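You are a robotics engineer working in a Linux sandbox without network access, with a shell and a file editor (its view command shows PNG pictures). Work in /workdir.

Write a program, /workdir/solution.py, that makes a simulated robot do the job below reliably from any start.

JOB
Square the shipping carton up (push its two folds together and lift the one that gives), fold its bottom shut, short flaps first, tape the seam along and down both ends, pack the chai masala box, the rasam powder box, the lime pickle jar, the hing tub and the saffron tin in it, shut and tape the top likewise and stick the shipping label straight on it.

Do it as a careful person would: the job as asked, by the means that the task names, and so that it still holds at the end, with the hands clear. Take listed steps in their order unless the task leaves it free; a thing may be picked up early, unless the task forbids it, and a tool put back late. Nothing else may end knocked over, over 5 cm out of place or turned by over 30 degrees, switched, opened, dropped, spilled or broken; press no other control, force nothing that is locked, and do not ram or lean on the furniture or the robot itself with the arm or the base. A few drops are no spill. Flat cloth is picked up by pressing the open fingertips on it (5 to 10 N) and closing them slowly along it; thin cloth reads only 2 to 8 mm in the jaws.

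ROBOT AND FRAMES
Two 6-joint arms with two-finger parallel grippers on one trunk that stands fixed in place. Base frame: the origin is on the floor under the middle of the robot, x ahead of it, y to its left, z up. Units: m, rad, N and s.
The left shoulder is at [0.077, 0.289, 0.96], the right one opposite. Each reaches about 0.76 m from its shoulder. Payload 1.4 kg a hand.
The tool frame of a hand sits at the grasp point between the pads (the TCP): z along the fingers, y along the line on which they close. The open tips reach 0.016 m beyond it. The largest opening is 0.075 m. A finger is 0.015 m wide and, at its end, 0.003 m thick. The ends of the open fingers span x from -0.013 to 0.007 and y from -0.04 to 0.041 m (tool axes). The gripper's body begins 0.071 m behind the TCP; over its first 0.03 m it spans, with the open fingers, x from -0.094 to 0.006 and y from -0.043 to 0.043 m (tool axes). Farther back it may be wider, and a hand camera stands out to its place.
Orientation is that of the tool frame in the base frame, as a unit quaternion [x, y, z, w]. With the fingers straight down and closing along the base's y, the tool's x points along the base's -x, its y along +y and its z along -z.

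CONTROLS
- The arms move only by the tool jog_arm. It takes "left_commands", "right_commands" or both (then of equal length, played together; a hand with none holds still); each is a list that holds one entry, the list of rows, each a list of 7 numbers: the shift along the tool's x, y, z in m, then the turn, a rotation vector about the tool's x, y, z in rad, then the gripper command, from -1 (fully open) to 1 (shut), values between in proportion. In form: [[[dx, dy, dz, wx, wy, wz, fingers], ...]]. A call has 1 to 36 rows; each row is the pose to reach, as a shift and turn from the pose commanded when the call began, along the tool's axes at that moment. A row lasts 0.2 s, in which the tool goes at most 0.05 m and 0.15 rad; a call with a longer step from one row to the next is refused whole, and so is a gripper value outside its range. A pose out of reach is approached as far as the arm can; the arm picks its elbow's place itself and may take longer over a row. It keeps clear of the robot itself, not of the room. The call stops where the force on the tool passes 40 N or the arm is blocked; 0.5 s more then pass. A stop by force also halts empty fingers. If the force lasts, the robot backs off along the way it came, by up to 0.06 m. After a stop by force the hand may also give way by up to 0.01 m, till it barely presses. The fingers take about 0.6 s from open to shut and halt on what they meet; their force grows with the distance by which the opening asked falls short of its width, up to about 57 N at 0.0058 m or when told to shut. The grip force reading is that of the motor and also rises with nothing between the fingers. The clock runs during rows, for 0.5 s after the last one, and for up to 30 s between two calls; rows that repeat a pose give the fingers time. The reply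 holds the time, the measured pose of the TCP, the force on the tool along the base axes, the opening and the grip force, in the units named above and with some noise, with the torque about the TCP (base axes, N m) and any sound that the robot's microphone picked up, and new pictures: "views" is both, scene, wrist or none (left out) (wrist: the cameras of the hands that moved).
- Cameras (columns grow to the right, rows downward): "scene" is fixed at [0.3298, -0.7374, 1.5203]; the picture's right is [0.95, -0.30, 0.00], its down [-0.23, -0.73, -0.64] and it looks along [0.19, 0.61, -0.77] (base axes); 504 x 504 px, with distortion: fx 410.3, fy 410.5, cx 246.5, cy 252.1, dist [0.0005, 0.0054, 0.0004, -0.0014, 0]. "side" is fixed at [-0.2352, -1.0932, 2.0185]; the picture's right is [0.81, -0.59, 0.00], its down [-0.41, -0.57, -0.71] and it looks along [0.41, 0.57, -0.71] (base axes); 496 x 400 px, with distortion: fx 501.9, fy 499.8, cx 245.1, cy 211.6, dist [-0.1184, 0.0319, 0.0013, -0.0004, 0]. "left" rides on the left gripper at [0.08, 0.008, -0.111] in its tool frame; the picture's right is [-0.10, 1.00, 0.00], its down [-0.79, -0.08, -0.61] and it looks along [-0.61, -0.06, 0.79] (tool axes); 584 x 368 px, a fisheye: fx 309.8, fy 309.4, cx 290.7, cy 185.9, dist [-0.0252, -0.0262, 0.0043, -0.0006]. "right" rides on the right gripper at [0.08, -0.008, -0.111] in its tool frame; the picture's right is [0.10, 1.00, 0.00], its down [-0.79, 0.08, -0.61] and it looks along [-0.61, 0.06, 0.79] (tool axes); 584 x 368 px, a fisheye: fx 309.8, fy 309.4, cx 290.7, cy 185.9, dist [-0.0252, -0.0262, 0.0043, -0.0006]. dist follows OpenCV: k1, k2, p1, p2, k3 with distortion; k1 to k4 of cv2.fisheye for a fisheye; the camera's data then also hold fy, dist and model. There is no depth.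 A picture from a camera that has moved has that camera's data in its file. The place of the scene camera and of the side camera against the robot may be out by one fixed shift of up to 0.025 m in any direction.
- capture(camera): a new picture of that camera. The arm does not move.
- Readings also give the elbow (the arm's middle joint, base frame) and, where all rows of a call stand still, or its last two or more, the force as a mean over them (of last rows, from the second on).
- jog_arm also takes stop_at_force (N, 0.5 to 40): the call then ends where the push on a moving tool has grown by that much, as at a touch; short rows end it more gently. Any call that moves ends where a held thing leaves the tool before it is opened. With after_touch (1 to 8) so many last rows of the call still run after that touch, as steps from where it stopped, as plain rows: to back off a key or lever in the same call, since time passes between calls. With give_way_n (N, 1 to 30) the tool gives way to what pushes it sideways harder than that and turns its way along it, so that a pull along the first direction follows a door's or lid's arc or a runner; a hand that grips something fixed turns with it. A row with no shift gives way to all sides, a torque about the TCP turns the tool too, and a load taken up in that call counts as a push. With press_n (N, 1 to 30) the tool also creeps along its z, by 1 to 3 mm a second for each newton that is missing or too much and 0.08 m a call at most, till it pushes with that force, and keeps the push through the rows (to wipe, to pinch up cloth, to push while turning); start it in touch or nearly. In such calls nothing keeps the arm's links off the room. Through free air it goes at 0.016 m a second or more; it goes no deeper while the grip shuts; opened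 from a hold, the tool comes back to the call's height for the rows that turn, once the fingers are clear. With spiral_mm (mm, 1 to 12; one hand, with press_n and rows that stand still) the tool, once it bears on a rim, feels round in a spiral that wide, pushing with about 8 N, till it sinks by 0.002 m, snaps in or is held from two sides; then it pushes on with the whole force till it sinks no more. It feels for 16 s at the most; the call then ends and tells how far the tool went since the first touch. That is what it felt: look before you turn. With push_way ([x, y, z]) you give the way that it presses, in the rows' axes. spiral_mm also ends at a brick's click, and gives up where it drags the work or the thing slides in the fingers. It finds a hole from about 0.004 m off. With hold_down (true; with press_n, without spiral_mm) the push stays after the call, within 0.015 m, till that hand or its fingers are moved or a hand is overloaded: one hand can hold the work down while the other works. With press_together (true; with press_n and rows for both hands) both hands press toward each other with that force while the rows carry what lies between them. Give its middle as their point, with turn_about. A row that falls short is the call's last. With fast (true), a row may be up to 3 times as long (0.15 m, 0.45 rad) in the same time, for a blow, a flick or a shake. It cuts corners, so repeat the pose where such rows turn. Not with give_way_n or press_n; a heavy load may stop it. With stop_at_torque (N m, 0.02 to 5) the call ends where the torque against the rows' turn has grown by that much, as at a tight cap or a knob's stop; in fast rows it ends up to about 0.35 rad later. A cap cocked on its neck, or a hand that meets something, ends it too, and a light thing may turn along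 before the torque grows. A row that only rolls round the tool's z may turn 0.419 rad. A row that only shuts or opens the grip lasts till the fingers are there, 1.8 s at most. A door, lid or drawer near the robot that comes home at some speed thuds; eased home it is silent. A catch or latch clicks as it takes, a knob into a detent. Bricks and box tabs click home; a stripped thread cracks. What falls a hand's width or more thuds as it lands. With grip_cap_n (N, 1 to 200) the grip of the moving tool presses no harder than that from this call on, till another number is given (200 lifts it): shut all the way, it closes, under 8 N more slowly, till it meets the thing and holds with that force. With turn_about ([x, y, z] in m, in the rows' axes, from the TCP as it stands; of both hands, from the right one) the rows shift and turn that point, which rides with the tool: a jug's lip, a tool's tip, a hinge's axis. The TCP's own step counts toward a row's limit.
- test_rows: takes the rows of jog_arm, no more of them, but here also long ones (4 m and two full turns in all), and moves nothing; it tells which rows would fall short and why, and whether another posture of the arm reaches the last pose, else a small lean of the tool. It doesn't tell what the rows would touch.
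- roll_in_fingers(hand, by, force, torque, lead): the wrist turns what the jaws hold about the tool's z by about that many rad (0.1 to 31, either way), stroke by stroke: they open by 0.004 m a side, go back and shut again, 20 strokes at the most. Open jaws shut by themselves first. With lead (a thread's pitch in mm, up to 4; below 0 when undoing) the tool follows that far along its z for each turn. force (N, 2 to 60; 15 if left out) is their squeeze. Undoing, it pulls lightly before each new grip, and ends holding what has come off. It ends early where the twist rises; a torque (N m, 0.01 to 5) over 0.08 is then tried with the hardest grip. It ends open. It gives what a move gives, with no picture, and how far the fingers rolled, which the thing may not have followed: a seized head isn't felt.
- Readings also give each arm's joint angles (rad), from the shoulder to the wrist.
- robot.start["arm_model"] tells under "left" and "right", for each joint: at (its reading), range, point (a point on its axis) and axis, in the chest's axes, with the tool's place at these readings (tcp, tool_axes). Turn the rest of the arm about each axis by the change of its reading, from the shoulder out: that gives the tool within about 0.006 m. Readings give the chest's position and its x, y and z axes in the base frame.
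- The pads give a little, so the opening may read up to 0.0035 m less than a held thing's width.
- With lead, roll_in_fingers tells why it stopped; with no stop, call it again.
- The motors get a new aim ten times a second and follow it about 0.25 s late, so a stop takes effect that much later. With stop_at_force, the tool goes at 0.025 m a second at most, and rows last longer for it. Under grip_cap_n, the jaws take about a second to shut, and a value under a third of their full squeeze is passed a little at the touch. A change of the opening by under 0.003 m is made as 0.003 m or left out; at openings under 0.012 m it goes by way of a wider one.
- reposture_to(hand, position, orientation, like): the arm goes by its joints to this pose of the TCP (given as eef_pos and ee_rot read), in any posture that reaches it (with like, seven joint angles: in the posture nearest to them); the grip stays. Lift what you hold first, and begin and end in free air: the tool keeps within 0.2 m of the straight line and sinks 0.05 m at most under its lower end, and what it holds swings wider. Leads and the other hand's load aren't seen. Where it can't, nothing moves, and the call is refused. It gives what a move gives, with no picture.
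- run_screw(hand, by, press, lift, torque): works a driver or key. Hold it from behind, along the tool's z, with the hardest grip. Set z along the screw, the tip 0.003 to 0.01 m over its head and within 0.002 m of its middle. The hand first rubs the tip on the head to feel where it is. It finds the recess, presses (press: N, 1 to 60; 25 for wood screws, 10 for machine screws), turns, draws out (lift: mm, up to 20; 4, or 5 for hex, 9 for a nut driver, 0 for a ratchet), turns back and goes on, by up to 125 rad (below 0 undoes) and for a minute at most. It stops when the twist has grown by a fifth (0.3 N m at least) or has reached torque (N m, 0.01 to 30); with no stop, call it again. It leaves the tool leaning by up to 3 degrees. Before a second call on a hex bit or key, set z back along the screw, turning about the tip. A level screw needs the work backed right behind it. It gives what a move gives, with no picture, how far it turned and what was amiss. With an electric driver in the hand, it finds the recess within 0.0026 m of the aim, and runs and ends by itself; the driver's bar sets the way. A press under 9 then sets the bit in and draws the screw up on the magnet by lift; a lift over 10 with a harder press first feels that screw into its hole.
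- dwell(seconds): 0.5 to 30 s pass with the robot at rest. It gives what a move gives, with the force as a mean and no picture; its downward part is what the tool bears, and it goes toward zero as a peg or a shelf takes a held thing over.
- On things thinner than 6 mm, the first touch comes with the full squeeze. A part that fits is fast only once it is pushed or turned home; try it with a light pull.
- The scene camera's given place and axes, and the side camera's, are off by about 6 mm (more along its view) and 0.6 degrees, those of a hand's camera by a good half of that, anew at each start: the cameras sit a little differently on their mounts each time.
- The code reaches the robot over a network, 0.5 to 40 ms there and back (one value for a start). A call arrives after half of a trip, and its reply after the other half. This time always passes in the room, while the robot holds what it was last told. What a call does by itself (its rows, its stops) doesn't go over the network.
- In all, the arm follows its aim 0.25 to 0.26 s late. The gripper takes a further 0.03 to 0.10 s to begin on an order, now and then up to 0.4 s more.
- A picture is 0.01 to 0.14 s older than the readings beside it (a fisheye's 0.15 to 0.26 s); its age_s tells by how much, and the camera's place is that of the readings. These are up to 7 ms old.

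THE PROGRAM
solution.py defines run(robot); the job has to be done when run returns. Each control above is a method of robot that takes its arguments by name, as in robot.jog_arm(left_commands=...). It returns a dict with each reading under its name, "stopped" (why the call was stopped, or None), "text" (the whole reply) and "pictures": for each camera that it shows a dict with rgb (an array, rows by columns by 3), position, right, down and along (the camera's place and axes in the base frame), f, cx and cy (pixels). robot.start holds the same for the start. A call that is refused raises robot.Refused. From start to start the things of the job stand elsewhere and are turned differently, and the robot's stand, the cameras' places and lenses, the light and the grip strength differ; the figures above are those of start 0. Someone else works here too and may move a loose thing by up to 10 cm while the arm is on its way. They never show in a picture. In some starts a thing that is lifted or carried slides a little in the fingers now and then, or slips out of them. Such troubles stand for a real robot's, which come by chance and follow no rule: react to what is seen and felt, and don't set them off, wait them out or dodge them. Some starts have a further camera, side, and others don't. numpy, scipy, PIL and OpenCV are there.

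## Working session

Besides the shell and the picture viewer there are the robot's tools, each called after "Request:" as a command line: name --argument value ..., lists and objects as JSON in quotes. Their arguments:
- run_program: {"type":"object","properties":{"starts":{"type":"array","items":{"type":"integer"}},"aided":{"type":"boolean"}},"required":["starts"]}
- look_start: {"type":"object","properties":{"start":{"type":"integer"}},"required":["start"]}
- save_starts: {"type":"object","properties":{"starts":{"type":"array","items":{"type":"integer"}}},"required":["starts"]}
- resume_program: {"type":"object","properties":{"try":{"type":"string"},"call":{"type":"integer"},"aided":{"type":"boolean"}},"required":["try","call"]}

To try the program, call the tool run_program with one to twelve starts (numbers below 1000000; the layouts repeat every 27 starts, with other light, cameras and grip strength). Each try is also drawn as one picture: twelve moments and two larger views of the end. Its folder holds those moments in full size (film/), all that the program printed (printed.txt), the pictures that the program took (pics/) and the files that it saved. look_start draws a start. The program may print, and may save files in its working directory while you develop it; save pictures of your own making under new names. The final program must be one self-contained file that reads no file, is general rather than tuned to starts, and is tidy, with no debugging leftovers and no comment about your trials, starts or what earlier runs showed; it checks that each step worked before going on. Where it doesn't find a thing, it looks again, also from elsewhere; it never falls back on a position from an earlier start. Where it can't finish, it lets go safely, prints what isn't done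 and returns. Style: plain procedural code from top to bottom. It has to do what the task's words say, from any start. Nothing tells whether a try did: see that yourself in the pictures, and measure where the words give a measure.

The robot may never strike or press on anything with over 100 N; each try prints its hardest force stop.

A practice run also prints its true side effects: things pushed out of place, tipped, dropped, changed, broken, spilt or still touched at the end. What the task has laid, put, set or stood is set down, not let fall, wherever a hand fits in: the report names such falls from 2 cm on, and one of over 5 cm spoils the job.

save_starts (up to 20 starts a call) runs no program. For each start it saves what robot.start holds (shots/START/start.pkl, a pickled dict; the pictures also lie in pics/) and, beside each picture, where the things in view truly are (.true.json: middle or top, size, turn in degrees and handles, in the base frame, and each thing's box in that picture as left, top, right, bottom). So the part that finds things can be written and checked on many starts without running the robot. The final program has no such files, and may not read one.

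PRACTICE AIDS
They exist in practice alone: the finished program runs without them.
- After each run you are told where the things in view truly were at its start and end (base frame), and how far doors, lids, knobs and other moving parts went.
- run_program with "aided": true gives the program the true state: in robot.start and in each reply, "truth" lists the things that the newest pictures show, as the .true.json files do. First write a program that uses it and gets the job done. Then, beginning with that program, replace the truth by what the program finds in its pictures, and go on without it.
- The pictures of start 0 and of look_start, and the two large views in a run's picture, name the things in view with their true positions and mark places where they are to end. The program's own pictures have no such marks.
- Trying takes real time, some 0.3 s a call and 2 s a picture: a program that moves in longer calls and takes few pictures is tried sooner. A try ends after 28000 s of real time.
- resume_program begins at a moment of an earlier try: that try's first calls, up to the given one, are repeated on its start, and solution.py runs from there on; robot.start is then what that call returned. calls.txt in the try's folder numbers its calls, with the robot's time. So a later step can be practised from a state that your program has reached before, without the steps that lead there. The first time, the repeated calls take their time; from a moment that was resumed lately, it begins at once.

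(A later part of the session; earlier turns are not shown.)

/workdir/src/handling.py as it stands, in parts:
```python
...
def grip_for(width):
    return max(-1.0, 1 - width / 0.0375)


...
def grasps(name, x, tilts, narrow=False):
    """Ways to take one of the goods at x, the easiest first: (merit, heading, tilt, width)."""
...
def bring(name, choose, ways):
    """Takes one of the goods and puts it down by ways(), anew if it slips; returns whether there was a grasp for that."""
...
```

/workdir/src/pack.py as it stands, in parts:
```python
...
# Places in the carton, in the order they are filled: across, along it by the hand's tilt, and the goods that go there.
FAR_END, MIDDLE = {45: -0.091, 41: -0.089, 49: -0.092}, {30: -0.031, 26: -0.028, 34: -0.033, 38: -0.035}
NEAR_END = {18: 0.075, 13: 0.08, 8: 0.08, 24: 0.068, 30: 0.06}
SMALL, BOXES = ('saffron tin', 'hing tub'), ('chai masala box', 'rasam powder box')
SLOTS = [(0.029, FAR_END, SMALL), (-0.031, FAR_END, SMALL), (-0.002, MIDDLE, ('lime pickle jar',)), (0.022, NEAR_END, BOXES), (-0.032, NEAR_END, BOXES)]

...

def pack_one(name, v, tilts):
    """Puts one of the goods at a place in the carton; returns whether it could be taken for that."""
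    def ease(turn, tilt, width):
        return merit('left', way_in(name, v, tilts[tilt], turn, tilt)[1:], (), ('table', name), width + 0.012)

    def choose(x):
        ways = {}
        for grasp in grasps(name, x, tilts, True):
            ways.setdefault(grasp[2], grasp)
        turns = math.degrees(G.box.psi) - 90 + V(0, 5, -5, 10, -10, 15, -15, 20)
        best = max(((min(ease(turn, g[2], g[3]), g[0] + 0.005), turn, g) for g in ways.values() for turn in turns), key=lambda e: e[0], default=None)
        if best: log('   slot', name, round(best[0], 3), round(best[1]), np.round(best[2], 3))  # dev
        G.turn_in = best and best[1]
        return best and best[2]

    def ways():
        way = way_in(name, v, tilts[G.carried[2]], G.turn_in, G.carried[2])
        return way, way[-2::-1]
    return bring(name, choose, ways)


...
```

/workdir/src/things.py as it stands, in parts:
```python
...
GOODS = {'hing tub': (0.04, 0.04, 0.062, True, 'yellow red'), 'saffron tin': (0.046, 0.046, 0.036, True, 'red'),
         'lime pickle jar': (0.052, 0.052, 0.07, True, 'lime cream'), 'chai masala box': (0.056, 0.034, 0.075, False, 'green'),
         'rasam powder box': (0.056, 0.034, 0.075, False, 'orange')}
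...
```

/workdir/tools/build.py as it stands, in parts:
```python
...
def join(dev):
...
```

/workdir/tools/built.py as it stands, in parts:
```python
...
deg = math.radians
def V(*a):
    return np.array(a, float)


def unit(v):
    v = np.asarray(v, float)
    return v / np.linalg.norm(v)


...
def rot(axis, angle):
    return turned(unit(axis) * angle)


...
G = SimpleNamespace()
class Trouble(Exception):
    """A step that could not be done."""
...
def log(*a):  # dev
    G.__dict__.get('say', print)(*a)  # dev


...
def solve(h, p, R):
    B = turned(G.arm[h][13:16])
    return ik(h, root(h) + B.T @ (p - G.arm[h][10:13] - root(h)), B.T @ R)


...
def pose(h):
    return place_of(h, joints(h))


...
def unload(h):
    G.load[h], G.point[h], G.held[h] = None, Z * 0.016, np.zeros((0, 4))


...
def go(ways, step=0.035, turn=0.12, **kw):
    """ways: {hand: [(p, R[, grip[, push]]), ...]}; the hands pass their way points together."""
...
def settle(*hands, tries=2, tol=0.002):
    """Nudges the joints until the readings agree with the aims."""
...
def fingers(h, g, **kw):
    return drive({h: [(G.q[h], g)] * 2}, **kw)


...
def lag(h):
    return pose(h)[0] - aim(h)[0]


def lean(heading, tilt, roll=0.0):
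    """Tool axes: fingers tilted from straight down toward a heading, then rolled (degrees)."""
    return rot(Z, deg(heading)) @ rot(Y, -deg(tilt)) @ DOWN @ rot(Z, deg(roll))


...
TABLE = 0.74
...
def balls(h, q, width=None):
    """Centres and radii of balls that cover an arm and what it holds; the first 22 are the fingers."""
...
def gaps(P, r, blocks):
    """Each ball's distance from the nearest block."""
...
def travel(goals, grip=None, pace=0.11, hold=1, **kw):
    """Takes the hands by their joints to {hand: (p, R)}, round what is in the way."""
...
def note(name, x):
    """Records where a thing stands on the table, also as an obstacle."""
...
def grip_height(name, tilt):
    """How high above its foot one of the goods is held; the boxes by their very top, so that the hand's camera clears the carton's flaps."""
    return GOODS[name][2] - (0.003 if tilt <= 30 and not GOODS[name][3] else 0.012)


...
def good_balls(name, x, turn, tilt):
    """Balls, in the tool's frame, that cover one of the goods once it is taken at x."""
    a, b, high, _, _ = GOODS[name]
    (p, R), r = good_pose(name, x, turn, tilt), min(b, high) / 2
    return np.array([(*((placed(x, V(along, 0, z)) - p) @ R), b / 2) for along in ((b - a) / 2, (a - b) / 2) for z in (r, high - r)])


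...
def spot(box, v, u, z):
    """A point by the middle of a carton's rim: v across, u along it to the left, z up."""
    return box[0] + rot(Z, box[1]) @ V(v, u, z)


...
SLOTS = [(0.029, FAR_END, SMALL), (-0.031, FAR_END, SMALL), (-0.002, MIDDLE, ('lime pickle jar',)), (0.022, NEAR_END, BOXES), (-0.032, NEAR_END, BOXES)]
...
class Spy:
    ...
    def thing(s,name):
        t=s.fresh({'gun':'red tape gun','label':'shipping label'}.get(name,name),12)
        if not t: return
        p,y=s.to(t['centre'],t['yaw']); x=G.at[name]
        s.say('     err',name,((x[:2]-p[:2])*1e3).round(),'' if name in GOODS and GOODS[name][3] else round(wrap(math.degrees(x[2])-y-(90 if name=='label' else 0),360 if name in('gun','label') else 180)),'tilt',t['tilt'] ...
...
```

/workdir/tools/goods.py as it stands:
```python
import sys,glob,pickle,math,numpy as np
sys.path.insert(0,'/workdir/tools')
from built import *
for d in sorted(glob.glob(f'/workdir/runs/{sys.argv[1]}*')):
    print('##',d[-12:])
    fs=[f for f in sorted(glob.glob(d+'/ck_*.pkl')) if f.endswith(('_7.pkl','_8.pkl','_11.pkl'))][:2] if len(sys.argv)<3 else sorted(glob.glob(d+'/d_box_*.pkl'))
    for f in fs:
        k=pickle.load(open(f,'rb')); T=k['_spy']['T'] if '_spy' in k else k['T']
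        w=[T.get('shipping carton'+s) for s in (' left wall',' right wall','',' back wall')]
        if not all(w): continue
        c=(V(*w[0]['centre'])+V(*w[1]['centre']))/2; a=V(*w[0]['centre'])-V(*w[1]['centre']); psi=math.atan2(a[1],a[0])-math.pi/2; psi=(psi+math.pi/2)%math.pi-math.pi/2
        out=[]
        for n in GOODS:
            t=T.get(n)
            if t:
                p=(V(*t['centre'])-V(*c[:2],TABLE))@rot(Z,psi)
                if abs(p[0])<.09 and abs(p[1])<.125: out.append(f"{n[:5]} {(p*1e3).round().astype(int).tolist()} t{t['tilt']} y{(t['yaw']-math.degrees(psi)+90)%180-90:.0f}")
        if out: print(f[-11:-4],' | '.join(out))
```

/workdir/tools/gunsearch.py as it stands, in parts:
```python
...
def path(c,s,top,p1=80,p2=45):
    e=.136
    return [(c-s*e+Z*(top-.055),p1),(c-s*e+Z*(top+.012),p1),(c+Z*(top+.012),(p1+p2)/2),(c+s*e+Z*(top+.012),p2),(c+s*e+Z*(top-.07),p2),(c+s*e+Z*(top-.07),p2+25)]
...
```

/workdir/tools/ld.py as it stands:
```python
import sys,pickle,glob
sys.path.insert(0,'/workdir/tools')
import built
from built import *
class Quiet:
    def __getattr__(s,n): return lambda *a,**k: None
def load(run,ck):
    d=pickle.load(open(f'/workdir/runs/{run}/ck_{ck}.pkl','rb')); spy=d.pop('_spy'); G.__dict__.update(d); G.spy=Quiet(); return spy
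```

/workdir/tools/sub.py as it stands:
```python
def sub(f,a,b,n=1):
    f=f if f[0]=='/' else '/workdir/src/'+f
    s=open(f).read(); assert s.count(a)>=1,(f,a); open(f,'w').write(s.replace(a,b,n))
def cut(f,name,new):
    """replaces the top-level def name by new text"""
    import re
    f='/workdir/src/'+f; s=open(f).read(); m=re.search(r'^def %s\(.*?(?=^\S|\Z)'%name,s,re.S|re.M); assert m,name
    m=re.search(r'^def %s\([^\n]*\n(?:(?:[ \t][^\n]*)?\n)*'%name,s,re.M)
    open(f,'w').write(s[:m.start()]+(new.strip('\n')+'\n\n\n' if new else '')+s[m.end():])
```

```bash
cd /workdir; cat tools/sub.py; grep -n "def descend\|def match" -A22 src/things.py src/vision.py | head -80; grep -n "def spot(" -A4 src/*.py; cat > /tmp/t1.py <<'E'
import sys; sys.path.insert(0,'/workdir/tools')
from ld import *
import time
load(sys.argv[1],6)
for n in GOODS: del G.blocks[n]
def way_in(name,tilt,x):
    box,A=(G.box.c,G.box.psi),rot(Z,G.box.psi)
    v,u,turn,side=x; turn+=math.degrees(box[1])-90
    B=rot(A@Y,-deg(side))
    p=spot(box,v,u,TABLE+.013-box[0][2])+B@Z*grip_height(name,tilt); R=B@lean(turn,tilt)
    middle=A@V(-0.6*v+.04*deg(side),np.clip(u-0.02*(abs(u)<0.05),-0.07,0.06)-u,0)
    def steep(p): return p,lean(turn,next((t for t in range(tilt,76,2) if solve('left',p,lean(turn,t))[1]>0.2),76))
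    return [steep(p+middle+Z*.2),steep(p+middle+Z*.11),(p+middle*.7+Z*.05,R),(p,R)]
def rows(name,tilt,width,x):
    out=[]; names=[n for n in G.blocks if n not in('table',name)]
    for p,R in way_in(name,tilt,x)[1:]:
        q,m=solve('left',p,R); P,r=balls('left',q,width+.012)
        out.append([(m-.06)*.08]+[gaps(P,r,[G.blocks[n]]).min() for n in names])
    return ['reach']+names,np.min(out,0)
def cost(name,tilt,width,x,x0):
    return np.exp(-rows(name,tilt,width,x)[1]/.005).sum()+.1*(((x-x0)/V(.008,.012,20,10))**2).sum()
def best(name,tilt,width,x0):
    x=x0.copy(); c=cost(name,tilt,width,x,x0)
    for k in (2,2,1,1):
        for d in np.vstack([np.diag(V(.002,.002,3,2)*k*s) for s in(1,-1)]):
            while abs((x+d)[3])<=8 and (c2:=cost(name,tilt,width,x+d,x0))<c: x,c=x+d,c2
    return c,x
for name,(v,tilts,_) in zip(('saffron tin','hing tub','lime pickle jar','chai masala box','rasam powder box'),SLOTS):
    a,b=GOODS[name][:2]; res=[]
    for tilt,u in tilts.items():
        G.held['left']=good_balls(name,V(0,0,0),0,tilt); t=time.time()
        x0=V(v,u,0,0); c,x=best(name,tilt,b,x0); n,g=rows(name,tilt,b,x); g0=rows(name,tilt,b,x0)[1]
        print(name[:6],tilt,round(c,2),(x*(1e3,1e3,1,1)).round(),' '.join(f'{k[:11]}={e*1e3:.0f}({e0*1e3:.0f})' for k,e,e0 in zip(n,g,g0) if e<.015),round(time.time()-t,1))
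        res.append((c,tilt,x))
    c,tilt,x=min(res,key=lambda e:e[0]); note(name,V(*spot((G.box.c,G.box.psi),x[0],x[1],0)[:2],G.box.psi+deg(x[2]-90)))
E
python3 /tmp/t1.py 103_start7
```

```text
def sub(f,a,b,n=1):
    f=f if f[0]=='/' else '/workdir/src/'+f
    s=open(f).read(); assert s.count(a)>=1,(f,a); open(f,'w').write(s.replace(a,b,n))
def cut(f,name,new):
    """replaces the top-level def name by new text"""
    import re
    f='/workdir/src/'+f; s=open(f).read(); m=re.search(r'^def %s\(.*?(?=^\S|\Z)'%name,s,re.S|re.M); assert m,name
    m=re.search(r'^def %s\([^\n]*\n(?:(?:[ \t][^\n]*)?\n)*'%name,s,re.M)
    open(f,'w').write(s[:m.start()]+(new.strip('\n')+'\n\n\n' if new else '')+s[m.end():])
src/things.py:102:def match(cams, shape, x, steps, margin=0.04):
src/things.py-103-    """Moves a shape's unknowns x till its outline best matches the pictures.
src/things.py-104-
src/things.py-105-    shape(x) gives {kind: [points of a convex lump]}. Returns x, the share of the votes inside the outline that
src/things.py-106-    speak for it, and the share of the outline that they fill in the best picture."""
src/things.py-107-    x, steps = np.array(x, float), np.array(steps, float)
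src/things.py-108-    for scale in (1.0, 0.3):
src/things.py-109-        wins = windows(cams, shape(x), margin)
src/things.py-110-        if not wins:
src/things.py-111-            return x, 0.0, 0.0
src/things.py-112-
src/things.py-113-        def lack(d):
src/things.py-114-            parts = shape(x + d * steps)
src/things.py-115-            return 2.0 * d @ d - sum(cv2.mean(crop, mask)[0] * cv2.countNonZero(mask) / w[2] ** 2 for w in wins for crop, mask in outlines(w, parts))
src/things.py-116-        simplex = np.vstack([np.zeros(len(x)), np.eye(len(x)) * scale]) - scale / (len(x) + 1)
src/things.py-117-        x = x + steps * minimize(lack, simplex[0], method='Nelder-Mead', options=dict(initial_simplex=simplex, xatol=0.03, fatol=1e9, maxfev=70 * len(x))).x
src/things.py-118-    tally = np.array([sum(V(np.maximum(crop[mask > 0], 0).sum(), np.abs(crop[mask > 0]).sum(), mask.sum()) for crop, mask in outlines(w, shape(x))) / w[2] ** 2 for w in wins])
src/things.py-119-    return x, tally[:, 0].sum() / (tally[:, 1].sum() + 1), (tally[:, 0] / (tally[:, 2] + 30)).max()
src/things.py-120-
src/things.py-121-
src/things.py-122-def good_shape(name):
src/things.py-123-    a, b, high, is_round, hues = GOODS[name]
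src/things.py-124-    body = drum(0, 0, a / 2, 0, high) if is_round else cuboid(-a / 2, a / 2, -b / 2, b / 2, 0, high)
src/fold.py:7:def spot(box, v, u, z):
src/fold.py-8-    """A point by the middle of a carton's rim: v across, u along it to the left, z up."""
src/fold.py-9-    return box[0] + rot(Z, box[1]) @ V(v, u, z)
src/fold.py-10-
src/fold.py-11-
saffro 45 0.35 [ 25. -81.   0.   8.] wall right=14(9) 0.1
saffro 41 0.4 [ 29. -75.   6.   8.] flap right=12(14) 0.1
saffro 49 0.33 [ 25. -82.   6.   6.] wall right=13(3) 0.1
hing t 45 0.43 [-29. -81.  -3.  -4.] flap near=15(3) saffron tin=11(15) 0.1
hing t 41 0.6 [-25. -79.   0.  -2.] flap right=12(2) wall near=14(5) flap near=13(3) saffron tin=8(14) 0.1
hing t 49 0.37 [-29. -82.  -3.  -6.] saffron tin=10(15) 0.1
lime p 30 1.36 [  0. -29.  24.   0.] flap left=4(-6) flap near=9(18) saffron tin=8(7) hing tub=6(9) 0.1
lime p 26 3.6 [ -2. -14.  27.   0.] reach=4(-24) flap left=-4(-7) flap near=3(11) 0.2
lime p 34 1.69 [ -4. -31.  24.  -4.] wall left=15(6) flap left=3(-7) flap far=14(30) flap near=11(26) saffron tin=7(5) hing tub=5(7) 0.1
lime p 38 2.12 [ -6. -35.  24.  -6.] wall left=10(-3) flap left=4(-9) flap far=13(30) wall near=14(30) flap near=10(26) saffron tin=3(3) hing tub=4(5) 0.1
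chai m 18 0.65 [20. 79.  0.  2.] wall left=11(15) flap left=4(3) 0.2
chai m 13 0.53 [20. 80. -3.  4.] reach=14(-12) wall left=10(10) flap left=6(6) 0.3
chai m 8 0.49 [22. 76.  0.  8.] wall left=14(6) flap left=6(6) 0.2
chai m 24 0.8 [20. 70. -3.  2.] flap left=2(0) 0.2
chai m 30 1.57 [20. 66.  0.  2.] flap left=-2(-4) 0.2
rasam  18 1.02 [-34.  79.   0.  -2.] wall left=11(15) flap left=4(3) flap near=9(5) chai masala=9(7) 0.2
rasam  13 1.09 [-30.  80.   0.   0.] reach=12(13) wall left=10(10) flap left=6(6) flap near=7(5) chai masala=6(7) 0.2
rasam  8 1.93 [-34.  82.   0.   0.] reach=2(-0) wall left=8(10) flap left=8(7) wall near=15(17) flap near=3(5) chai masala=8(7) 0.2
rasam  24 1.2 [-32.  70.   0.  -2.] reach=15(15) flap left=2(0) flap near=10(5) chai masala=7(7) 0.1
rasam  30 1.94 [-32.  66.   0.  -2.] flap left=-2(-4) flap near=10(5) chai masala=7(7) 0.1
```

```bash
cd /workdir; cat > /tmp/e.py <<'E'
import sys; sys.path.insert(0,'/workdir/tools')
from sub import *
sub('pack.py',"""FAR_END, MIDDLE = {45: -0.091, 41: -0.089, 49: -0.092}, {30: -0.031, 26: -0.028, 34: -0.033, 38: -0.035}
NEAR_END = {18: 0.075, 13: 0.08, 8: 0.08, 24: 0.068, 30: 0.06}""","""FAR_END, MIDDLE = {45: -0.089, 41: -0.087, 49: -0.09}, {30: -0.031, 26: -0.028, 34: -0.033, 38: -0.035}
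NEAR_END = {8: 0.08, 13: 0.08, 18: 0.078, 24: 0.07, 30: 0.062}""")
sub('pack.py',"(0.022, NEAR_END, BOXES), (-0.032, NEAR_END, BOXES)]","(0.034, NEAR_END, BOXES), (-0.025, NEAR_END, BOXES)]")
cut('pack.py','way_in','''
def way_in(name, tilt, slot):
    """The left hand's way down into the open carton with one of the goods; slot is (across, along, the hand's turn, its sideways lean)."""
    v, u, turn, side = slot
    A, turn = rot(Z, G.box.psi), turn + math.degrees(G.box.psi) - 90
    B = rot(A @ Y, -deg(side))
    p, R = V(*G.box.c[:2], TABLE + 0.013) + A @ V(v, u, 0) + B @ Z * grip_height(name, tilt), B @ lean(turn, tilt)
    middle = A @ V(0.04 * deg(side) - 0.6 * v, np.clip(u - 0.02 * (abs(u) < 0.05), -0.07, 0.06) - u, 0)

    def steep(p):
        return p, lean(turn, next((t for t in range(tilt, 76, 2) if solve('left', p, lean(turn, t))[1] > 0.2), 76))
    return [steep(p + middle + Z * 0.2), steep(p + middle + Z * 0.11), (p + middle * 0.7 + Z * 0.05, R), (p, R)]


def roomiest(name, tilt, v, u):
    """The slot near a place in the carton that leaves the hand and what it holds the most room and reach: (crowding, slot)."""
    load, near = good_balls(name, np.zeros(3), 0, tilt), [b for n, b in G.blocks.items() if n not in ('table', name)]

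    def crowding(slot):
        spare = []
        for p, R in way_in(name, tilt, slot)[1:]:
            q, margin = solve('left', p, R)
            P, r = balls('left', q, GOODS[name][1] + 0.012)
            P, r = np.vstack([P, p + load[:, :3] @ R.T]), np.r_[r, load[:, 3]]
            spare.append([(margin - 0.1) * 0.08, *(gaps(P, r, [b]).min() for b in near)])
        return np.exp(-np.min(spare, 0) / 0.005).sum() + 0.1 * (((slot - (v, u, 0, 0)) / (0.006, 0.005, 20, 10)) ** 2).sum()
    slot = V(v, u, 0, 0)
    least = crowding(slot)
    for size in (2, 2, 1, 1):
        for step in np.vstack([np.diag(V(0.002, 0.002, 3, 2) * size * sign) for sign in (1, -1)]):
            while abs(slot[3] + step[3]) <= 8 and (less := crowding(slot + step)) < least:
                slot, least = slot + step, less
    return least, slot
''')
cut('pack.py','pack_one','''
def pack_one(name, v, tilts):
    """Puts one of the goods at a place in the carton; returns whether it could be taken for that."""
    slots = {tilt: roomiest(name, tilt, v, u) for tilt, u in tilts.items()}

    def choose(x):
        grasp = min(grasps(name, x, tilts, True), key=lambda g: slots[g[2]][0] + math.exp(-1 - g[0] / 0.005), default=None)
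        if grasp: log('   slot', name, round(slots[grasp[2]][0], 2), (slots[grasp[2]][1] * (1e3, 1e3, 1, 1)).round(), np.round(grasp, 3))  # dev
        return grasp

    def ways():
        way = way_in(name, G.carried[2], slots[G.carried[2]][1])
        return way, way[-2::-1]
    return bring(name, choose, ways)
''')
cut('handling.py','put','''
def lower(p, R):
    """Lowers what the left hand holds until it stands; returns how far short of that something stops it."""
    for up in (0.04, 0.012, -0.003):
        if up < 0 and lag('left')[2] < 0.008:
            settle('left')
        go({'left': [(p + Z * up, R)] * (1 + (up < 0))}, step=0.012 if up > 0 else 0.006)
        if lag('left')[2] > (0.02 if up > 0 else 0.013):
            return up + lag('left')[2]
    return 0.0


def put(way, out):
    """Carries what the left hand holds along a way that ends where it is to stand, lets go and leaves by another.

    Where something stops it short of that, it is lifted and lowered again a little to one side."""
    name, twist, tilt, width = G.carried
    p, R = way[-1]
    back, short = unit(R[:, 0] * (1, 1, 0)), 0.0
    travel({'left': way[0]})
    settle('left')
    go({'left': way[:-1]}, step=0.015)
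    for shift in (0 * Z, 0.008 * back, 0.008 * (back + R[:, 1]), 0.008 * (back - R[:, 1]), -0.008 * back, 0 * Z):
        if short:
            G.bias['left'] = np.zeros(6)
            go({'left': [(p + shift + Z * (short + 0.02), R)] * 2}, step=0.015)
        short = lower(p + shift, R)
        log('   put', name, G.r['left_width'], (lag('left') * 1000).round(), round(short * 1000))  # dev
        if not short:
            break
    if short > 0.02:
        go({'left': way[-2::-1]}, step=0.02)
        raise Trouble(f'the {name} does not go down to its place')
    kept, foot = G.r['left_width'] > width - 0.008, pose('left')[0] - R @ lean(0, tilt).T @ Z * grip_height(name, tilt)
    unload('left')
    G.carried = None
    fingers('left', grip_for(width + 0.012), grip_cap_n=200)
    go({'left': [(p + shift + Z * 0.025, R)] + out}, step=0.02)
    note(name, V(*foot[:2], math.atan2(-R[0, 1], R[1, 1]) + twist))
    G.spy.thing(name)  # dev
    return kept
''')
E
python3 /tmp/e.py; python3 tools/build.py; cat > /tmp/t2.py <<'E'
import sys; sys.path.insert(0,'/workdir/tools')
from ld import *
for run in sys.argv[1:]:
  load(run,6); print(run,G.box.c,round(math.degrees(G.box.psi)))
  for n in GOODS: del G.blocks[n]
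  for name,(v,tilts,_) in zip(('saffron tin','hing tub','lime pickle jar','chai masala box','rasam powder box'),SLOTS):
    res=sorted((round(c,2),tilt,x) for tilt,u in tilts.items() for c,x in [roomiest(name,tilt,v,u)] if [c:=c+tilt*1e-9])
    print(' ',name[:6],*(f'{c} t{t} {(x*(1e3,1e3,1,1)).round()} |' for c,t,x in res[:3]))
    c,tilt,x=res[0]; note(name,V(*spot((G.box.c,G.box.psi),x[0],x[1],0)[:2],G.box.psi+deg(x[2]-90)))
E
sed -i 's/ if \[c:=c+tilt\*1e-9\]//' /tmp/t2.py; python3 /tmp/t2.py 103_start7 103_start11 103_start23 101_start1
```

```text
103_start7 [ 0.4202 -0.1182  0.844 ] -4
  saffro 0.44 t49 [ 27. -86.   6.   6.] | 0.5 t45 [ 27. -83.   6.   6.] | 0.55 t41 [ 25. -81.   0.   8.] |
  hing t 0.43 t49 [-29. -86.  -3.  -6.] | 0.51 t45 [-27. -85.   0.  -4.] | 0.72 t41 [-25. -81.   0.  -2.] |
  lime p 1.13 t30 [  0. -29.  24.   0.] | 1.35 t34 [ -4. -33.  24.  -4.] | 1.67 t38 [  0. -35.  24.  -4.] |
  chai m 0.63 t8 [32. 78. -9.  8.] | 0.69 t13 [ 32.  80. -12.   8.] | 0.88 t18 [32. 78. -6.  8.] |
  rasam  0.79 t13 [-25.  80.   0.   0.] | 0.89 t18 [-27.  78.   3.  -2.] | 1.13 t24 [-25.  70.   3.   0.] |
103_start11 [ 0.4208 -0.1177  0.844 ] -4
  saffro 0.46 t49 [ 27. -86.   6.   6.] | 0.5 t45 [ 27. -83.   3.   8.] | 0.67 t41 [ 29. -79.   3.   8.] |
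  hing t 0.46 t49 [-29. -86.  -3.  -6.] | 0.57 t45 [-27. -85.   0.  -4.] | 0.76 t41 [-29. -81.   0.  -4.] |
  lime p 1.07 t30 [  0. -31.  24.   0.] | 1.31 t34 [ -2. -33.  24.  -4.] | 1.69 t38 [  0. -35.  24.  -4.] |
  chai m 0.59 t8 [32. 78. -6.  8.] | 0.62 t13 [32. 78.  3.  4.] | 0.71 t18 [32. 78.  0.  4.] |
  rasam  0.74 t13 [-25.  78.   0.   0.] | 0.85 t18 [-25.  78.   0.  -2.] | 0.96 t8 [-23.  78.   0.   2.] |
103_start23 [ 0.4251 -0.1208  0.844 ] -3
  saffro 0.44 t49 [ 27. -86.   6.   6.] | 0.46 t45 [ 27. -85.   0.   8.] | 0.55 t41 [ 27. -81.   0.   8.] |
  hing t 0.44 t49 [-29. -86.  -3.  -6.] | 0.52 t45 [-27. -85.   0.  -4.] | 0.64 t41 [-29. -81.   0.  -6.] |
  lime p 0.99 t26 [ -2. -26.  24.   0.] | 1.0 t30 [ -2. -31.  24.  -2.] | 1.3 t34 [ -2. -33.  24.  -4.] |
  chai m 0.53 t8 [32. 78.  0.  6.] | 0.65 t13 [30. 78.  3.  4.] | 0.75 t18 [32. 78.  0.  4.] |
  rasam  0.72 t8 [-25.  78.   0.   0.] | 0.78 t13 [-21.  78.   0.   0.] | 0.84 t18 [-25.  78.   0.   0.] |
101_start1 [ 0.4265 -0.1205  0.844 ] -1
  saffro 0.53 t49 [ 27. -84.   3.   8.] | 0.75 t45 [ 25. -81.   3.   6.] | 1.14 t41 [ 23. -79.   0.   4.] |
  hing t 0.75 t49 [-27. -84.   0.  -4.] | 1.12 t45 [-27. -79.   0.  -4.] | 1.61 t41 [-29. -73.   0.  -4.] |
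  lime p 1.32 t30 [  0. -29.  24.   0.] | 1.59 t34 [ -4. -31.  24.  -4.] | 1.97 t38 [ -6. -35.  24.  -6.] |
  chai m 0.57 t8 [32. 78.  0.  8.] | 0.63 t13 [30. 80. -6.  4.] | 0.78 t18 [32. 78.  0.  4.] |
  rasam  0.78 t13 [-21.  80.   0.   0.] | 0.86 t18 [-25.  78.   0.   0.] | 0.87 t8 [-23.  78.   3.   2.] |
```

```bash
cd /workdir; cat src/things.py; cat tools/dry.py
```

```text
from calib import *
from scipy.optimize import minimize

# Least and greatest hue (degrees) and saturation of the colours that things are told by.
HUES = {'red': (-14, 9, 0.3, 1), 'orange': (10, 23, 0.55, 1), 'tape': (20, 38, 0.53, 1), 'card': (24, 41, 0.27, 0.9), 'yellow': (41, 58, 0.6, 1),
        'cream': (42, 62, 0.22, 0.55), 'lime': (75, 124, 0.25, 1), 'green': (128, 168, 0.27, 1)}
# Length, breadth, height, whether it is round, and colours.
GOODS = {'hing tub': (0.04, 0.04, 0.062, True, 'yellow red'), 'saffron tin': (0.046, 0.046, 0.036, True, 'red'),
         'lime pickle jar': (0.052, 0.052, 0.07, True, 'lime cream'), 'chai masala box': (0.056, 0.034, 0.075, False, 'green'),
         'rasam powder box': (0.056, 0.034, 0.075, False, 'orange')}


def colours(cam):
    """A picture's pixels by colour."""
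    if 'colours' not in cam:
        brown(cam)
        hue, sat, val = cv2.split(cv2.cvtColor(cam['im'] / 255, cv2.COLOR_RGB2HSV))
        hue = (hue + 40) % 360 - 40
        px = project(cam, ground(0.34, 0.72, -0.7, 0.34, TABLE, 0.006))
        px = px[in_view(cam, px, 2)].astype(int)
        s, v = sat[px[:, 1], px[:, 0]], val[px[:, 1], px[:, 0]]
        v = v[(s < 0.09) & (v > 0.33)]
        if len(v) > 600:
            G.level[cam['name']] = np.percentile(v, 60)
        level = G.level.get(cam['name'], 0.55)
        C = {name: (hue > a) & (hue < b) & (sat > c) & (sat <= d) & (val > 0.3 * level) for name, (a, b, c, d) in HUES.items()}
        C['red'] &= (val > 0.65 * level) | (sat > 0.7)
        C['white'] = (sat < 0.25) & (val > min(1.35 * level, 0.92))
        C['paper'] = C['white'] | ((sat > 0.08) & (sat < 0.27) & (hue > 20) & (hue < 65) & (val > 1.05 * level))
        C['table'] = (sat < 0.12) & (val > 0.65 * level) & ~C['paper']
        C['drab'] = C['table'] | ((sat < 0.27) & (hue > 5) & (hue < 45) & (val > 0.6 * level) & ~C['white'])
        C['dark'] = (sat < 0.35) & (val < 0.6 * level)
        cam['colours'] = C
    return cam['colours']


def votes(cam, kind):
    """Where a picture speaks for a thing (1) and against it (-1); kind is 'its colours / colours that cannot hide it'."""
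    if kind not in cam:
        C = colours(cam)
        yes, no = (sum((C[name] for name in names.split()), np.zeros(cam['rgb'].shape[:2], np.float32)) > 0 for names in kind.split('/'))
        cam[kind] = cv2.GaussianBlur((yes.astype(np.float32) - (no & ~yes)) * unhidden(cam), (0, 0), 0.8)
    return cam[kind]


def sweep(cams, stamp, turns, area, avoid=()):
    """The place in an area at which some points [(kind, x, y, z)] of a thing best match the pictures."""
    cell, rim = 0.005, 0.005 * math.ceil(max(math.hypot(x, y) for _, x, y, _ in stamp) / 0.005 + 1)
    maps = {}
    for kind, z in {(e[0], e[3]) for e in stamp}:
        P = ground(area[0] - rim, area[1] + rim, area[2] - rim, area[3] + rim, TABLE + z, cell)
        maps[kind, z] = 0
        for cam in cams:
            px = project(cam, P)
            maps[kind, z] += sample(votes(cam, kind), px) * (in_view(cam, px, 2) & ((P - cam['p']) @ cam['R'][:, 2] > 0))
    k = round(rim / cell)
    P = P[k:-k, k:-k]
    free = np.ones(P.shape[:2])
    for x, y, r in avoid:
        free *= np.hypot(P[..., 0] - x, P[..., 1] - y) > r
    best = (-np.inf, None)
    for t in np.radians(turns):
        total = 0
        for kind, x, y, z in stamp:
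            i, j = k + np.round(rot(Z, t)[:2, :2] @ V(x, y) / cell).astype(int)
            total = total + maps[kind, z][i:i + P.shape[0], j:j + P.shape[1]]
        total = cv2.GaussianBlur(total * free / len(stamp), (0, 0), 1.0) - 100 * (1 - free)
        i = np.unravel_index(total.argmax(), total.shape)
        if total[i] > best[0]:
            best = (total[i], V(*P[i][:2], t))
    return best[1]


def windows(cams, parts, margin):
    """For each picture that shows the parts, the votes round them at a scale that suits their size."""
    out = []
    for cam in cams:
        P = np.vstack([np.vstack(lumps) for lumps in parts.values()])
        if ((P - cam['p']) @ cam['R'][:, 2]).max() < 0.03:
            continue
        px, H, W = project(cam, P), *cam['rgb'].shape[:2]
        pad = margin * cam['f'][0] / np.linalg.norm(P.mean(0) - cam['p']) + 2
        lo, hi = np.maximum(px.min(0) - pad, 0).astype(int), np.minimum(px.max(0) + pad, (W, H)).astype(int)
        if (hi - lo).min() > 4:
            k = int(np.clip(400 / (hi - lo).max(), 1, 4))
            out.append((cam, lo, k, {kind: cv2.resize(votes(cam, kind)[lo[1]:hi[1], lo[0]:hi[0]], None, fx=k, fy=k) for kind in parts}))
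    return out


def outlines(window, parts):
    """For each kind, a window's votes and the mask of the convex lumps of that kind."""
    cam, lo, k, crops = window
    for kind, lumps in parts.items():
        px = np.clip(((project(cam, np.vstack(lumps)) - lo + 0.5) * k - 0.5) * 16, -3e5, 3e5).astype(np.int32)
        mask, i = np.zeros(crops[kind].shape, np.uint8), 0
        for lump in lumps:
            cv2.fillConvexPoly(mask, cv2.convexHull(px[i:i + len(lump)]), 1, cv2.LINE_8, 4)
            i += len(lump)
        yield crops[kind], mask


def match(cams, shape, x, steps, margin=0.04):
    """Moves a shape's unknowns x till its outline best matches the pictures.

    shape(x) gives {kind: [points of a convex lump]}. Returns x, the share of the votes inside the outline that
    speak for it, and the share of the outline that they fill in the best picture."""
    x, steps = np.array(x, float), np.array(steps, float)
    for scale in (1.0, 0.3):
        wins = windows(cams, shape(x), margin)
        if not wins:
            return x, 0.0, 0.0

        def lack(d):
            parts = shape(x + d * steps)
            return 2.0 * d @ d - sum(cv2.mean(crop, mask)[0] * cv2.countNonZero(mask) / w[2] ** 2 for w in wins for crop, mask in outlines(w, parts))
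        simplex = np.vstack([np.zeros(len(x)), np.eye(len(x)) * scale]) - scale / (len(x) + 1)
        x = x + steps * minimize(lack, simplex[0], method='Nelder-Mead', options=dict(initial_simplex=simplex, xatol=0.03, fatol=1e9, maxfev=70 * len(x))).x
    tally = np.array([sum(V(np.maximum(crop[mask > 0], 0).sum(), np.abs(crop[mask > 0]).sum(), mask.sum()) for crop, mask in outlines(w, shape(x))) / w[2] ** 2 for w in wins])
    return x, tally[:, 0].sum() / (tally[:, 1].sum() + 1), (tally[:, 0] / (tally[:, 2] + 30)).max()


def good_shape(name):
    a, b, high, is_round, hues = GOODS[name]
    body = drum(0, 0, a / 2, 0, high) if is_round else cuboid(-a / 2, a / 2, -b / 2, b / 2, 0, high)
    return lambda x: {hues + ' / drab': [placed(x, body)]}


def fit_good(cams, name, x, turns):
    """Place (x, y, turn) of one of the goods near x, starting from each of some turns; None if it is not there."""
    fits = [match(cams, good_shape(name), (*x[:2], t), (0.008, 0.008, 0.0 if GOODS[name][3] else 0.16 * len(turns)), 0.02) for t in turns]
    x, pure, full = max(fits, key=lambda e: e[1] + e[2])
    log('   found', name, x.round(4), round(pure, 2), round(full, 2))  # dev
    return x if pure > 0.65 and full > 0.4 else None


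def find_good(cams, name):
    """Place (x, y, turn) of one of the goods, or None."""
    _, _, high, is_round, hues = GOODS[name]
    kind = hues + ' / drab'
    own = hues.split()[0] + ' / drab red yellow'
    stamp = [(kind, x, y, high * 0.5) for x, y in ((0.012, 0), (-0.012, 0), (0, 0.012), (0, -0.012))] + [(kind, 0, 0, high * 0.9), (kind, 0, 0, high * 0.1)]
    stamp += [(own, 0, 0, high * (0.95 if 'lime' in own else 0.2))] * 4
    avoid = [(*G.at[n][:2], 0.03) for n in GOODS if n != name and n in G.at]
    avoid += [(*placed(G.at['gun'], V(x, -0.01, 0))[:2], 0.06) for x in (-0.12, -0.05, 0.04) if 'gun' in G.at]
    return fit_good(cams, name, sweep(cams, stamp, [0], (0.2, 0.85, -0.35, 0.46), avoid), [0] if is_round else [0, 1.05, 2.1])


# The tape gun's roll, its hub and its handle, in its frame: x to its nose, y to the top of its roll, z up as it lies.
ROLL, HUB, HANDLE = drum(0.039, 0.008, 0.054, -0.024, 0.024), drum(0.039, 0.008, 0.038, 0.024, 0.026), cuboid(-0.1535, -0.025, -0.029, -0.009, -0.016, 0.016)


def gun_shape(x):
    return {'tape red / table': [placed(x, ROLL + Z * 0.029)], 'red / table card': [placed(x, lump + Z * 0.029) for lump in (HUB, HANDLE)]}


def find_gun(cams, area=(0.3, 0.8, -0.8, -0.3)):
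    """Place (x, y, turn) of the tape gun as it lies on its side, or None."""
    stamp = [('red / table card', x, -0.019, 0.04) for x in (-0.14, -0.11, -0.08, -0.05)] + [('red / table card', 0.039, 0.008, 0.055)] * 2
    stamp += [('tape / table', 0.039 + 0.046 * math.cos(a), 0.008 + 0.046 * math.sin(a), 0.052) for a in (0, 1.6, 3.1, 4.7)]
    x, pure, full = match(cams, gun_shape, sweep(cams, stamp, range(-180, 180, 6), area), (0.006, 0.006, 0.06), 0.02)
    log('   found gun', x.round(4), round(pure, 2), round(full, 2))  # dev
    return x if pure > 0.8 and full > 0.4 else None


def find_label(cams, area=(0.35, 0.85, -0.15, 0.4)):
    """Middle and heading (from its free end into the feeder) of the label, or None."""
    stamp = [('white /', x, y, 0.075) for x in (-0.048, -0.024, 0, 0.024, 0.048) for y in (-0.03, 0.03)]
    stamp += [('/ white', x, y, 0.075) for x in (-0.048, -0.024, 0, 0.024, 0.048) for y in (-0.05, 0.05)]
    stamp += [('dark / white', 0.072, y, 0.075) for y in (-0.03, 0, 0.03)] + [('/ white', -0.07, y, 0.075) for y in (-0.03, 0, 0.03)]

    def shape(x):
        return {'white / table': [placed(x, cuboid(-0.057, 0.057, -0.038, 0.038, 0.075, 0.075))]}
    avoid = [(*placed(G.at['leaflet'], V(x, y, 0))[:2], 0.09) for x in (0.05, 0.15) for y in np.linspace(-0.18, 0.18, 7)]
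    x, pure, full = match(cams, shape, sweep(cams, stamp, range(-90, 90, 6), area, avoid), (0.005, 0.005, 0.08), 0.02)
    log('   found label', x.round(4), round(pure, 2), round(full, 2))  # dev
    return x if pure > 0.55 and full > 0.4 else None


def find_leaflet(cams):
    """Middle of the leaflet's front edge on the table, and the way it leans back."""
    stamp = [('paper / table', 0.02, y, 0.027) for y in np.linspace(-0.19, 0.19, 7)] + [('table / paper', -0.015, y, 0) for y in np.linspace(-0.19, 0.19, 7)]
    stamp += [('table / paper', 0.02, y, 0.027) for y in (-0.23, 0.23)]
    return sweep(cams, stamp, range(-24, 25, 2), (0.6, 0.95, -0.5, 0.1))


def find_edge(cams, axis, lo, hi, along):
    """Where along an axis (0 or 1), between lo and hi, the table top ends."""
    u, v = np.meshgrid(np.arange(min(lo, hi) - 0.016, max(lo, hi) + 0.016, 0.002), np.arange(*along, 0.01), indexing='ij')
    P = np.stack([*((u, v), (v, u))[axis], np.full(u.shape, TABLE)], -1)
    step = 0
    for cam in cams:
        px = project(cam, P)
        top = sample(votes(cam, 'table /'), px)[::int(np.sign(hi - lo))]
        seen = (in_view(cam, px, 2) & ((P - cam['p']) @ cam['R'][:, 2] > 0))[::int(np.sign(hi - lo))]
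        step = step + sum(((top[8 + k:len(top) - 8 + k] - top[8 - k:len(top) - 8 - k]) * (seen[16:] & seen[:-16])).sum(1) for k in (2, 4, 8))
    return u[::int(np.sign(hi - lo)), 0][8 + step.argmax()]
"""Kinematic dry run over layouts: dry.py [layouts]; reports the least joint margin and room per stage."""
import sys,os,json,glob,inspect; sys.path.insert(0,'/workdir/tools')
import built as B
from built import *
def truth(s):
    T={}
    for f in glob.glob(f'/workdir/shots/{s}/pics/*.true.json'):
        for t in json.load(open(f))['things']: T[t['name']]=t
    return T
class Quiet:
    def __getattr__(s,n): return lambda *a,**k: None
def dry(s,verbose=False,last=99):
    T=truth(s); st=pickle.load(open(f'/workdir/shots/{s}/start.pkl','rb')); G.__dict__.clear(); begin(SimpleNamespace(start=st)); G.r=dict(G.r); G.spy=Quiet(); G.watchers=[]; out=[]; worst={}; rows=[0]
    G.say=lambda *a: (out.append(' '.join(map(str,a))) if verbose or 'route' in str(a[0]) and a[2]>.005 or 'clear' in a[0] else None)
    b,l=T['shipping carton back wall'],T['shipping carton left wall']; u=unit((V(*l['centre'])-V(*b['centre']))*V(1,1,0)); flat=V(*(V(*b['centre'])+u*.085)[:2],math.atan2(u[1],u[0])-math.pi/2)
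    def fdrive(track,again=0,**kw):
        who=[f.function for f in inspect.stack(0) if f.filename.endswith('built.py') and f.function not in('go','together','travel','fingers','settle','ease','rips','press','<genexpr>')][0]
        for h,tr in track.items():
            for e in tr[::2]+tr[-1:]:
                q=e[0]; G.grip[h]=e[1]; p,R=place_of(h,q); m=min((q-LIM[:,0]).min(),(LIM[:,1]-q).min(),q[2]-.24017); P,r=balls(h,q)
                near={n:gaps(P[22*(n in('table','feeder','label')):],r[22*(n in('table','feeder','label')):],[bl]).min() for n,bl in G.blocks.items() if n[:5] not in('wall ','flap ','carto') and not(n=='table' and len(G.held[h])) and not (who in('pick','put') and n==getattr(G,'cur',None)) and not(who in('take_gun','lay_gun') and n in('gun','handle'))}
                o=other(h); M=whole(o,track[o][min(len(track[o])-1,[id(x) for x in tr].index(id(e)))][0] if o in track else G.q[o]); near['mate']=(np.linalg.norm(P[:,None]-M[0],axis=2)-r[:,None]-M[1]).min()
                n=min(near,key=near.get); w=worst.setdefault((stage[0],who,h[0]),[9,9,'',''])
                if m<w[0]: w[0]=m; w[3]=f'j{np.argmin(np.minimum(q-LIM[:,0]-V(0,0,.205,0,0,0),LIM[:,1]-q))+1}'+(f' {q.round(2)} {p.round(3)}' if 'Q' in os.environ else '')
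                if near[n]<w[1]: w[1:3]=near[n],n
            G.q[h]=tr[-1][0]
        rows[0]+=len(tr)+2.5; G.heard+='rip'
        w=getattr(G,'want',.0215); G.r.update(left_width=w if who in('pick','put') else .003,right_width=.0215 if who=='take_gun' else .003,left_grasp_force=58,right_grasp_force=58)
        return True
    B.drive=fdrive; B.pose=aim; B.settle=lambda *a,**k:None; B.dwell=lambda t:None; B.snap=lambda n:None
    def cal():
        G.empty={h:45 for h in HANDS}; G.q={h:solve(h,*LOOKOUT[h])[0] for h in HANDS}; return flat
    B.calibrate=cal
    edge=EDGE.get(s%27,(.3,.4,-.76,.72))
    B.find_edge=lambda c,ax,lo,hi,al: edge[0] if ax==0 else edge[1] if lo>0 else edge[2]
    B.find_leaflet=lambda c: V(edge[3],-.22,0)
    def thing(c,n,*a):
        G.cur=n
        if n in G.at: return G.at[n]
        t=T.get({'gun':'red tape gun','label':'shipping label'}.get(n,n)) or dict(centre=(flat[0],flat[1]-.32),yaw=10)
        return V(*t['centre'][:2],deg(wrap(t['yaw']+90*(n=='label'))))
    B.fit_good=lambda c,n,x,t:x; B.recheck=lambda n:None; B.tape_seen=lambda w:np.ones(len(w),int); B.spot_thing=B.find_good=thing; B.find_label=lambda c,*a: G.at['label']; B.match=lambda c,sh,x,*a:(x,1,1)
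    def sflat(g):
        look(*HANDS); G.blocks['carton']=block((*g[:2],TABLE+.007),g[2],(.272,.41,.014)); return V(*g)
    def sbox(*hands,free=(),close=()):
        look(*hands); G.box.sure=1
        for k in free:
            if k in('far','near') : G.box.flaps[k]=90
        return set_box()
    B.see_flat=sflat; B.see_box=sbox; B.see_lying=lambda g:(look(*HANDS) and g,1)
    ocrack,opick=ORIG; B.crack=lambda *a: ocrack(*a) or True
    def fpick(name,choose):
        def ch(x):
            g=choose(x); G.cur=name
            if g: G.want=g[3]-.001
            return g
        return opick(name,ch)
    B.pick=fpick; stage=[0]
    def fplaces():
        OP()
        if 'WORK' in os.environ: G.work=V(*eval(os.environ['WORK']))
    B.choose_places=fplaces
    def freach(h,p,R):
        q=OR(h,p,R)
        if G.eased>EE:
            who=[f.function for f in inspect.stack(0) if f.filename.endswith('built.py') and f.function not in('go','together','travel','fingers','settle','ease','rips','press','<genexpr>','<dictcomp>')][0]
            k=f'{stage[0]}:{who}/{h[0]}'; eased[k]=max(eased.get(k,0),G.eased)
        return q
    B.sight_gun=lambda b:None; B.check_label=lambda:None; B.roller_at=lambda box:(aim('right')[0]+aim('right')[1]@G.point['right']-box[0])@rot(Z,box[1])
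    B.reach=freach; eased={}
    try:
        for i,(n,f) in enumerate(STEPS[:last+1]): stage[0]=i; f()
    except Trouble as e: out.append(f'TROUBLE {e} '+str({n[:4]:G.at[n].round(2).tolist() for n in (*GOODS,'label')}))
    bad=[f'{k[0]}:{k[1]}/{k[2]}'+(f' m{v[0]:.2f}{v[3]}' if v[0]<MM else '')+(f' {v[2]}{v[1]*1e3:.0f}' if v[1]<GG else '') for k,v in worst.items() if v[0]<MM or v[1]<GG]
    print(s,vars(G).get('bench'),vars(G).get('work'),f'{rows[0]*.2:.0f}s','|',', '.join(bad),'| eased',' '.join(f'{k}={v}' for k,v in eased.items())); [print('     ',o) for o in out]
ORIG=(B.crack,B.pick); OP=B.choose_places; OR=B.reach; EE=int(os.environ.get('EE',2)); MM=float(os.environ.get('MM',.085)); GG=float(os.environ.get('GG',.002))
EDGE=pickle.load(open('/workdir/data/edges.pkl','rb')) if os.path.exists('/workdir/data/edges.pkl') else {}
if __name__=='__main__':
    for s in map(int,sys.argv[1:]): dry(s,'V' in os.environ,int(os.environ.get('LAST',99)))
```

```bash
cd /workdir; timeout 500 python3 tools/dry.py 10 16 24 12 2>&1 | cut -c1-420; python3 tools/build.py "last=10,watch=(6,)"; cp -r src bak/src_104
```

```text
10 [ 0.42 -0.32] [ 0.41 -0.15] 115s |  | eased 
         clear 0.013724571018419285 0.01410693558167236
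      TROUBLE the chai masala box keeps slipping {'hing': [0.34, 0.14, 0.21], 'saff': [0.6, 0.19, 3.09], 'lime': [0.37, 0.05, -0.87], 'chai': [0.48, 0.24, -0.14], 'rasa': [0.37, 0.3, 2.57], 'labe': [0.52, 0.06, 0.21]}
16 [ 0.47 -0.3 ] [ 0.44 -0.14] 120s |  | eased 
         clear 0.024954853586000306 0.024551393851941473
      TROUBLE the lime pickle jar keeps slipping {'hing': [0.36, 0.19, -0.37], 'saff': [0.41, 0.12, -1.29], 'lime': [0.45, 0.28, 2.22], 'chai': [0.55, 0.21, -2.71], 'rasa': [0.29, 0.25, 1.57], 'labe': [0.55, 0.09, 0.0]}
24 [ 0.47 -0.24] [ 0.44 -0.14] 114s |  | eased 
         clear 0.025472218394975977 0.017385015077094845
      TROUBLE the hing tub keeps slipping {'hing': [0.63, 0.3, -0.56], 'saff': [0.38, 0.1, -0.89], 'lime': [0.35, 0.32, 0.65], 'chai': [0.34, 0.24, -0.16], 'rasa': [0.54, 0.35, 1.1], 'labe': [0.49, 0.17, 0.07]}
12 [ 0.445 -0.22 ] [ 0.44 -0.14] 118s |  | eased 
         clear 0.025091994133589278 0.08258769989893223
      TROUBLE the hing tub keeps slipping {'hing': [0.52, 0.22, 3.3], 'saff': [0.6, 0.32, 0.1], 'lime': [0.43, 0.17, 0.54], 'chai': [0.4, 0.29, -2.79], 'rasa': [0.49, 0.31, -2.79], 'labe': [0.66, 0.14, 0.26]}
```

```bash
cd /workdir; sed -i "s/who in('pick','put')/who in('pick','put','lower')/g" tools/dry.py; timeout 550 python3 tools/dry.py 10 16 24 12 2>&1 | cut -c1-520
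```

```text
10 [ 0.42 -0.32] [ 0.412 -0.145] 721s | 4:strip/r mast2, 4:roll_wall/r mast-2, 4:roll_top/r mast-4, 8:strip/r mast1, 8:roll_wall/r mast-1, 8:roll_top/r mast-2 | eased 3:fold_short/r=5
         clear 0.013724571018419285 0.01410693558167236
16 [ 0.47 -0.3 ] [ 0.428 -0.115] 726s | 8:roll_top/r mast2 | eased 3:fold_short/r=5
         clear 0.024954853586000306 0.024551393851941473
24 [ 0.47 -0.24] [ 0.428 -0.115] 723s | 8:roll_top/r mast2 | eased 3:fold_short/r=5
         clear 0.025472218394975977 0.017385015077094845
12 [ 0.445 -0.22 ] [ 0.428 -0.115] 741s | 8:roll_top/r mast2 | eased 3:fold_short/r=5
         clear 0.025091994133589278 0.08258769989893223
```

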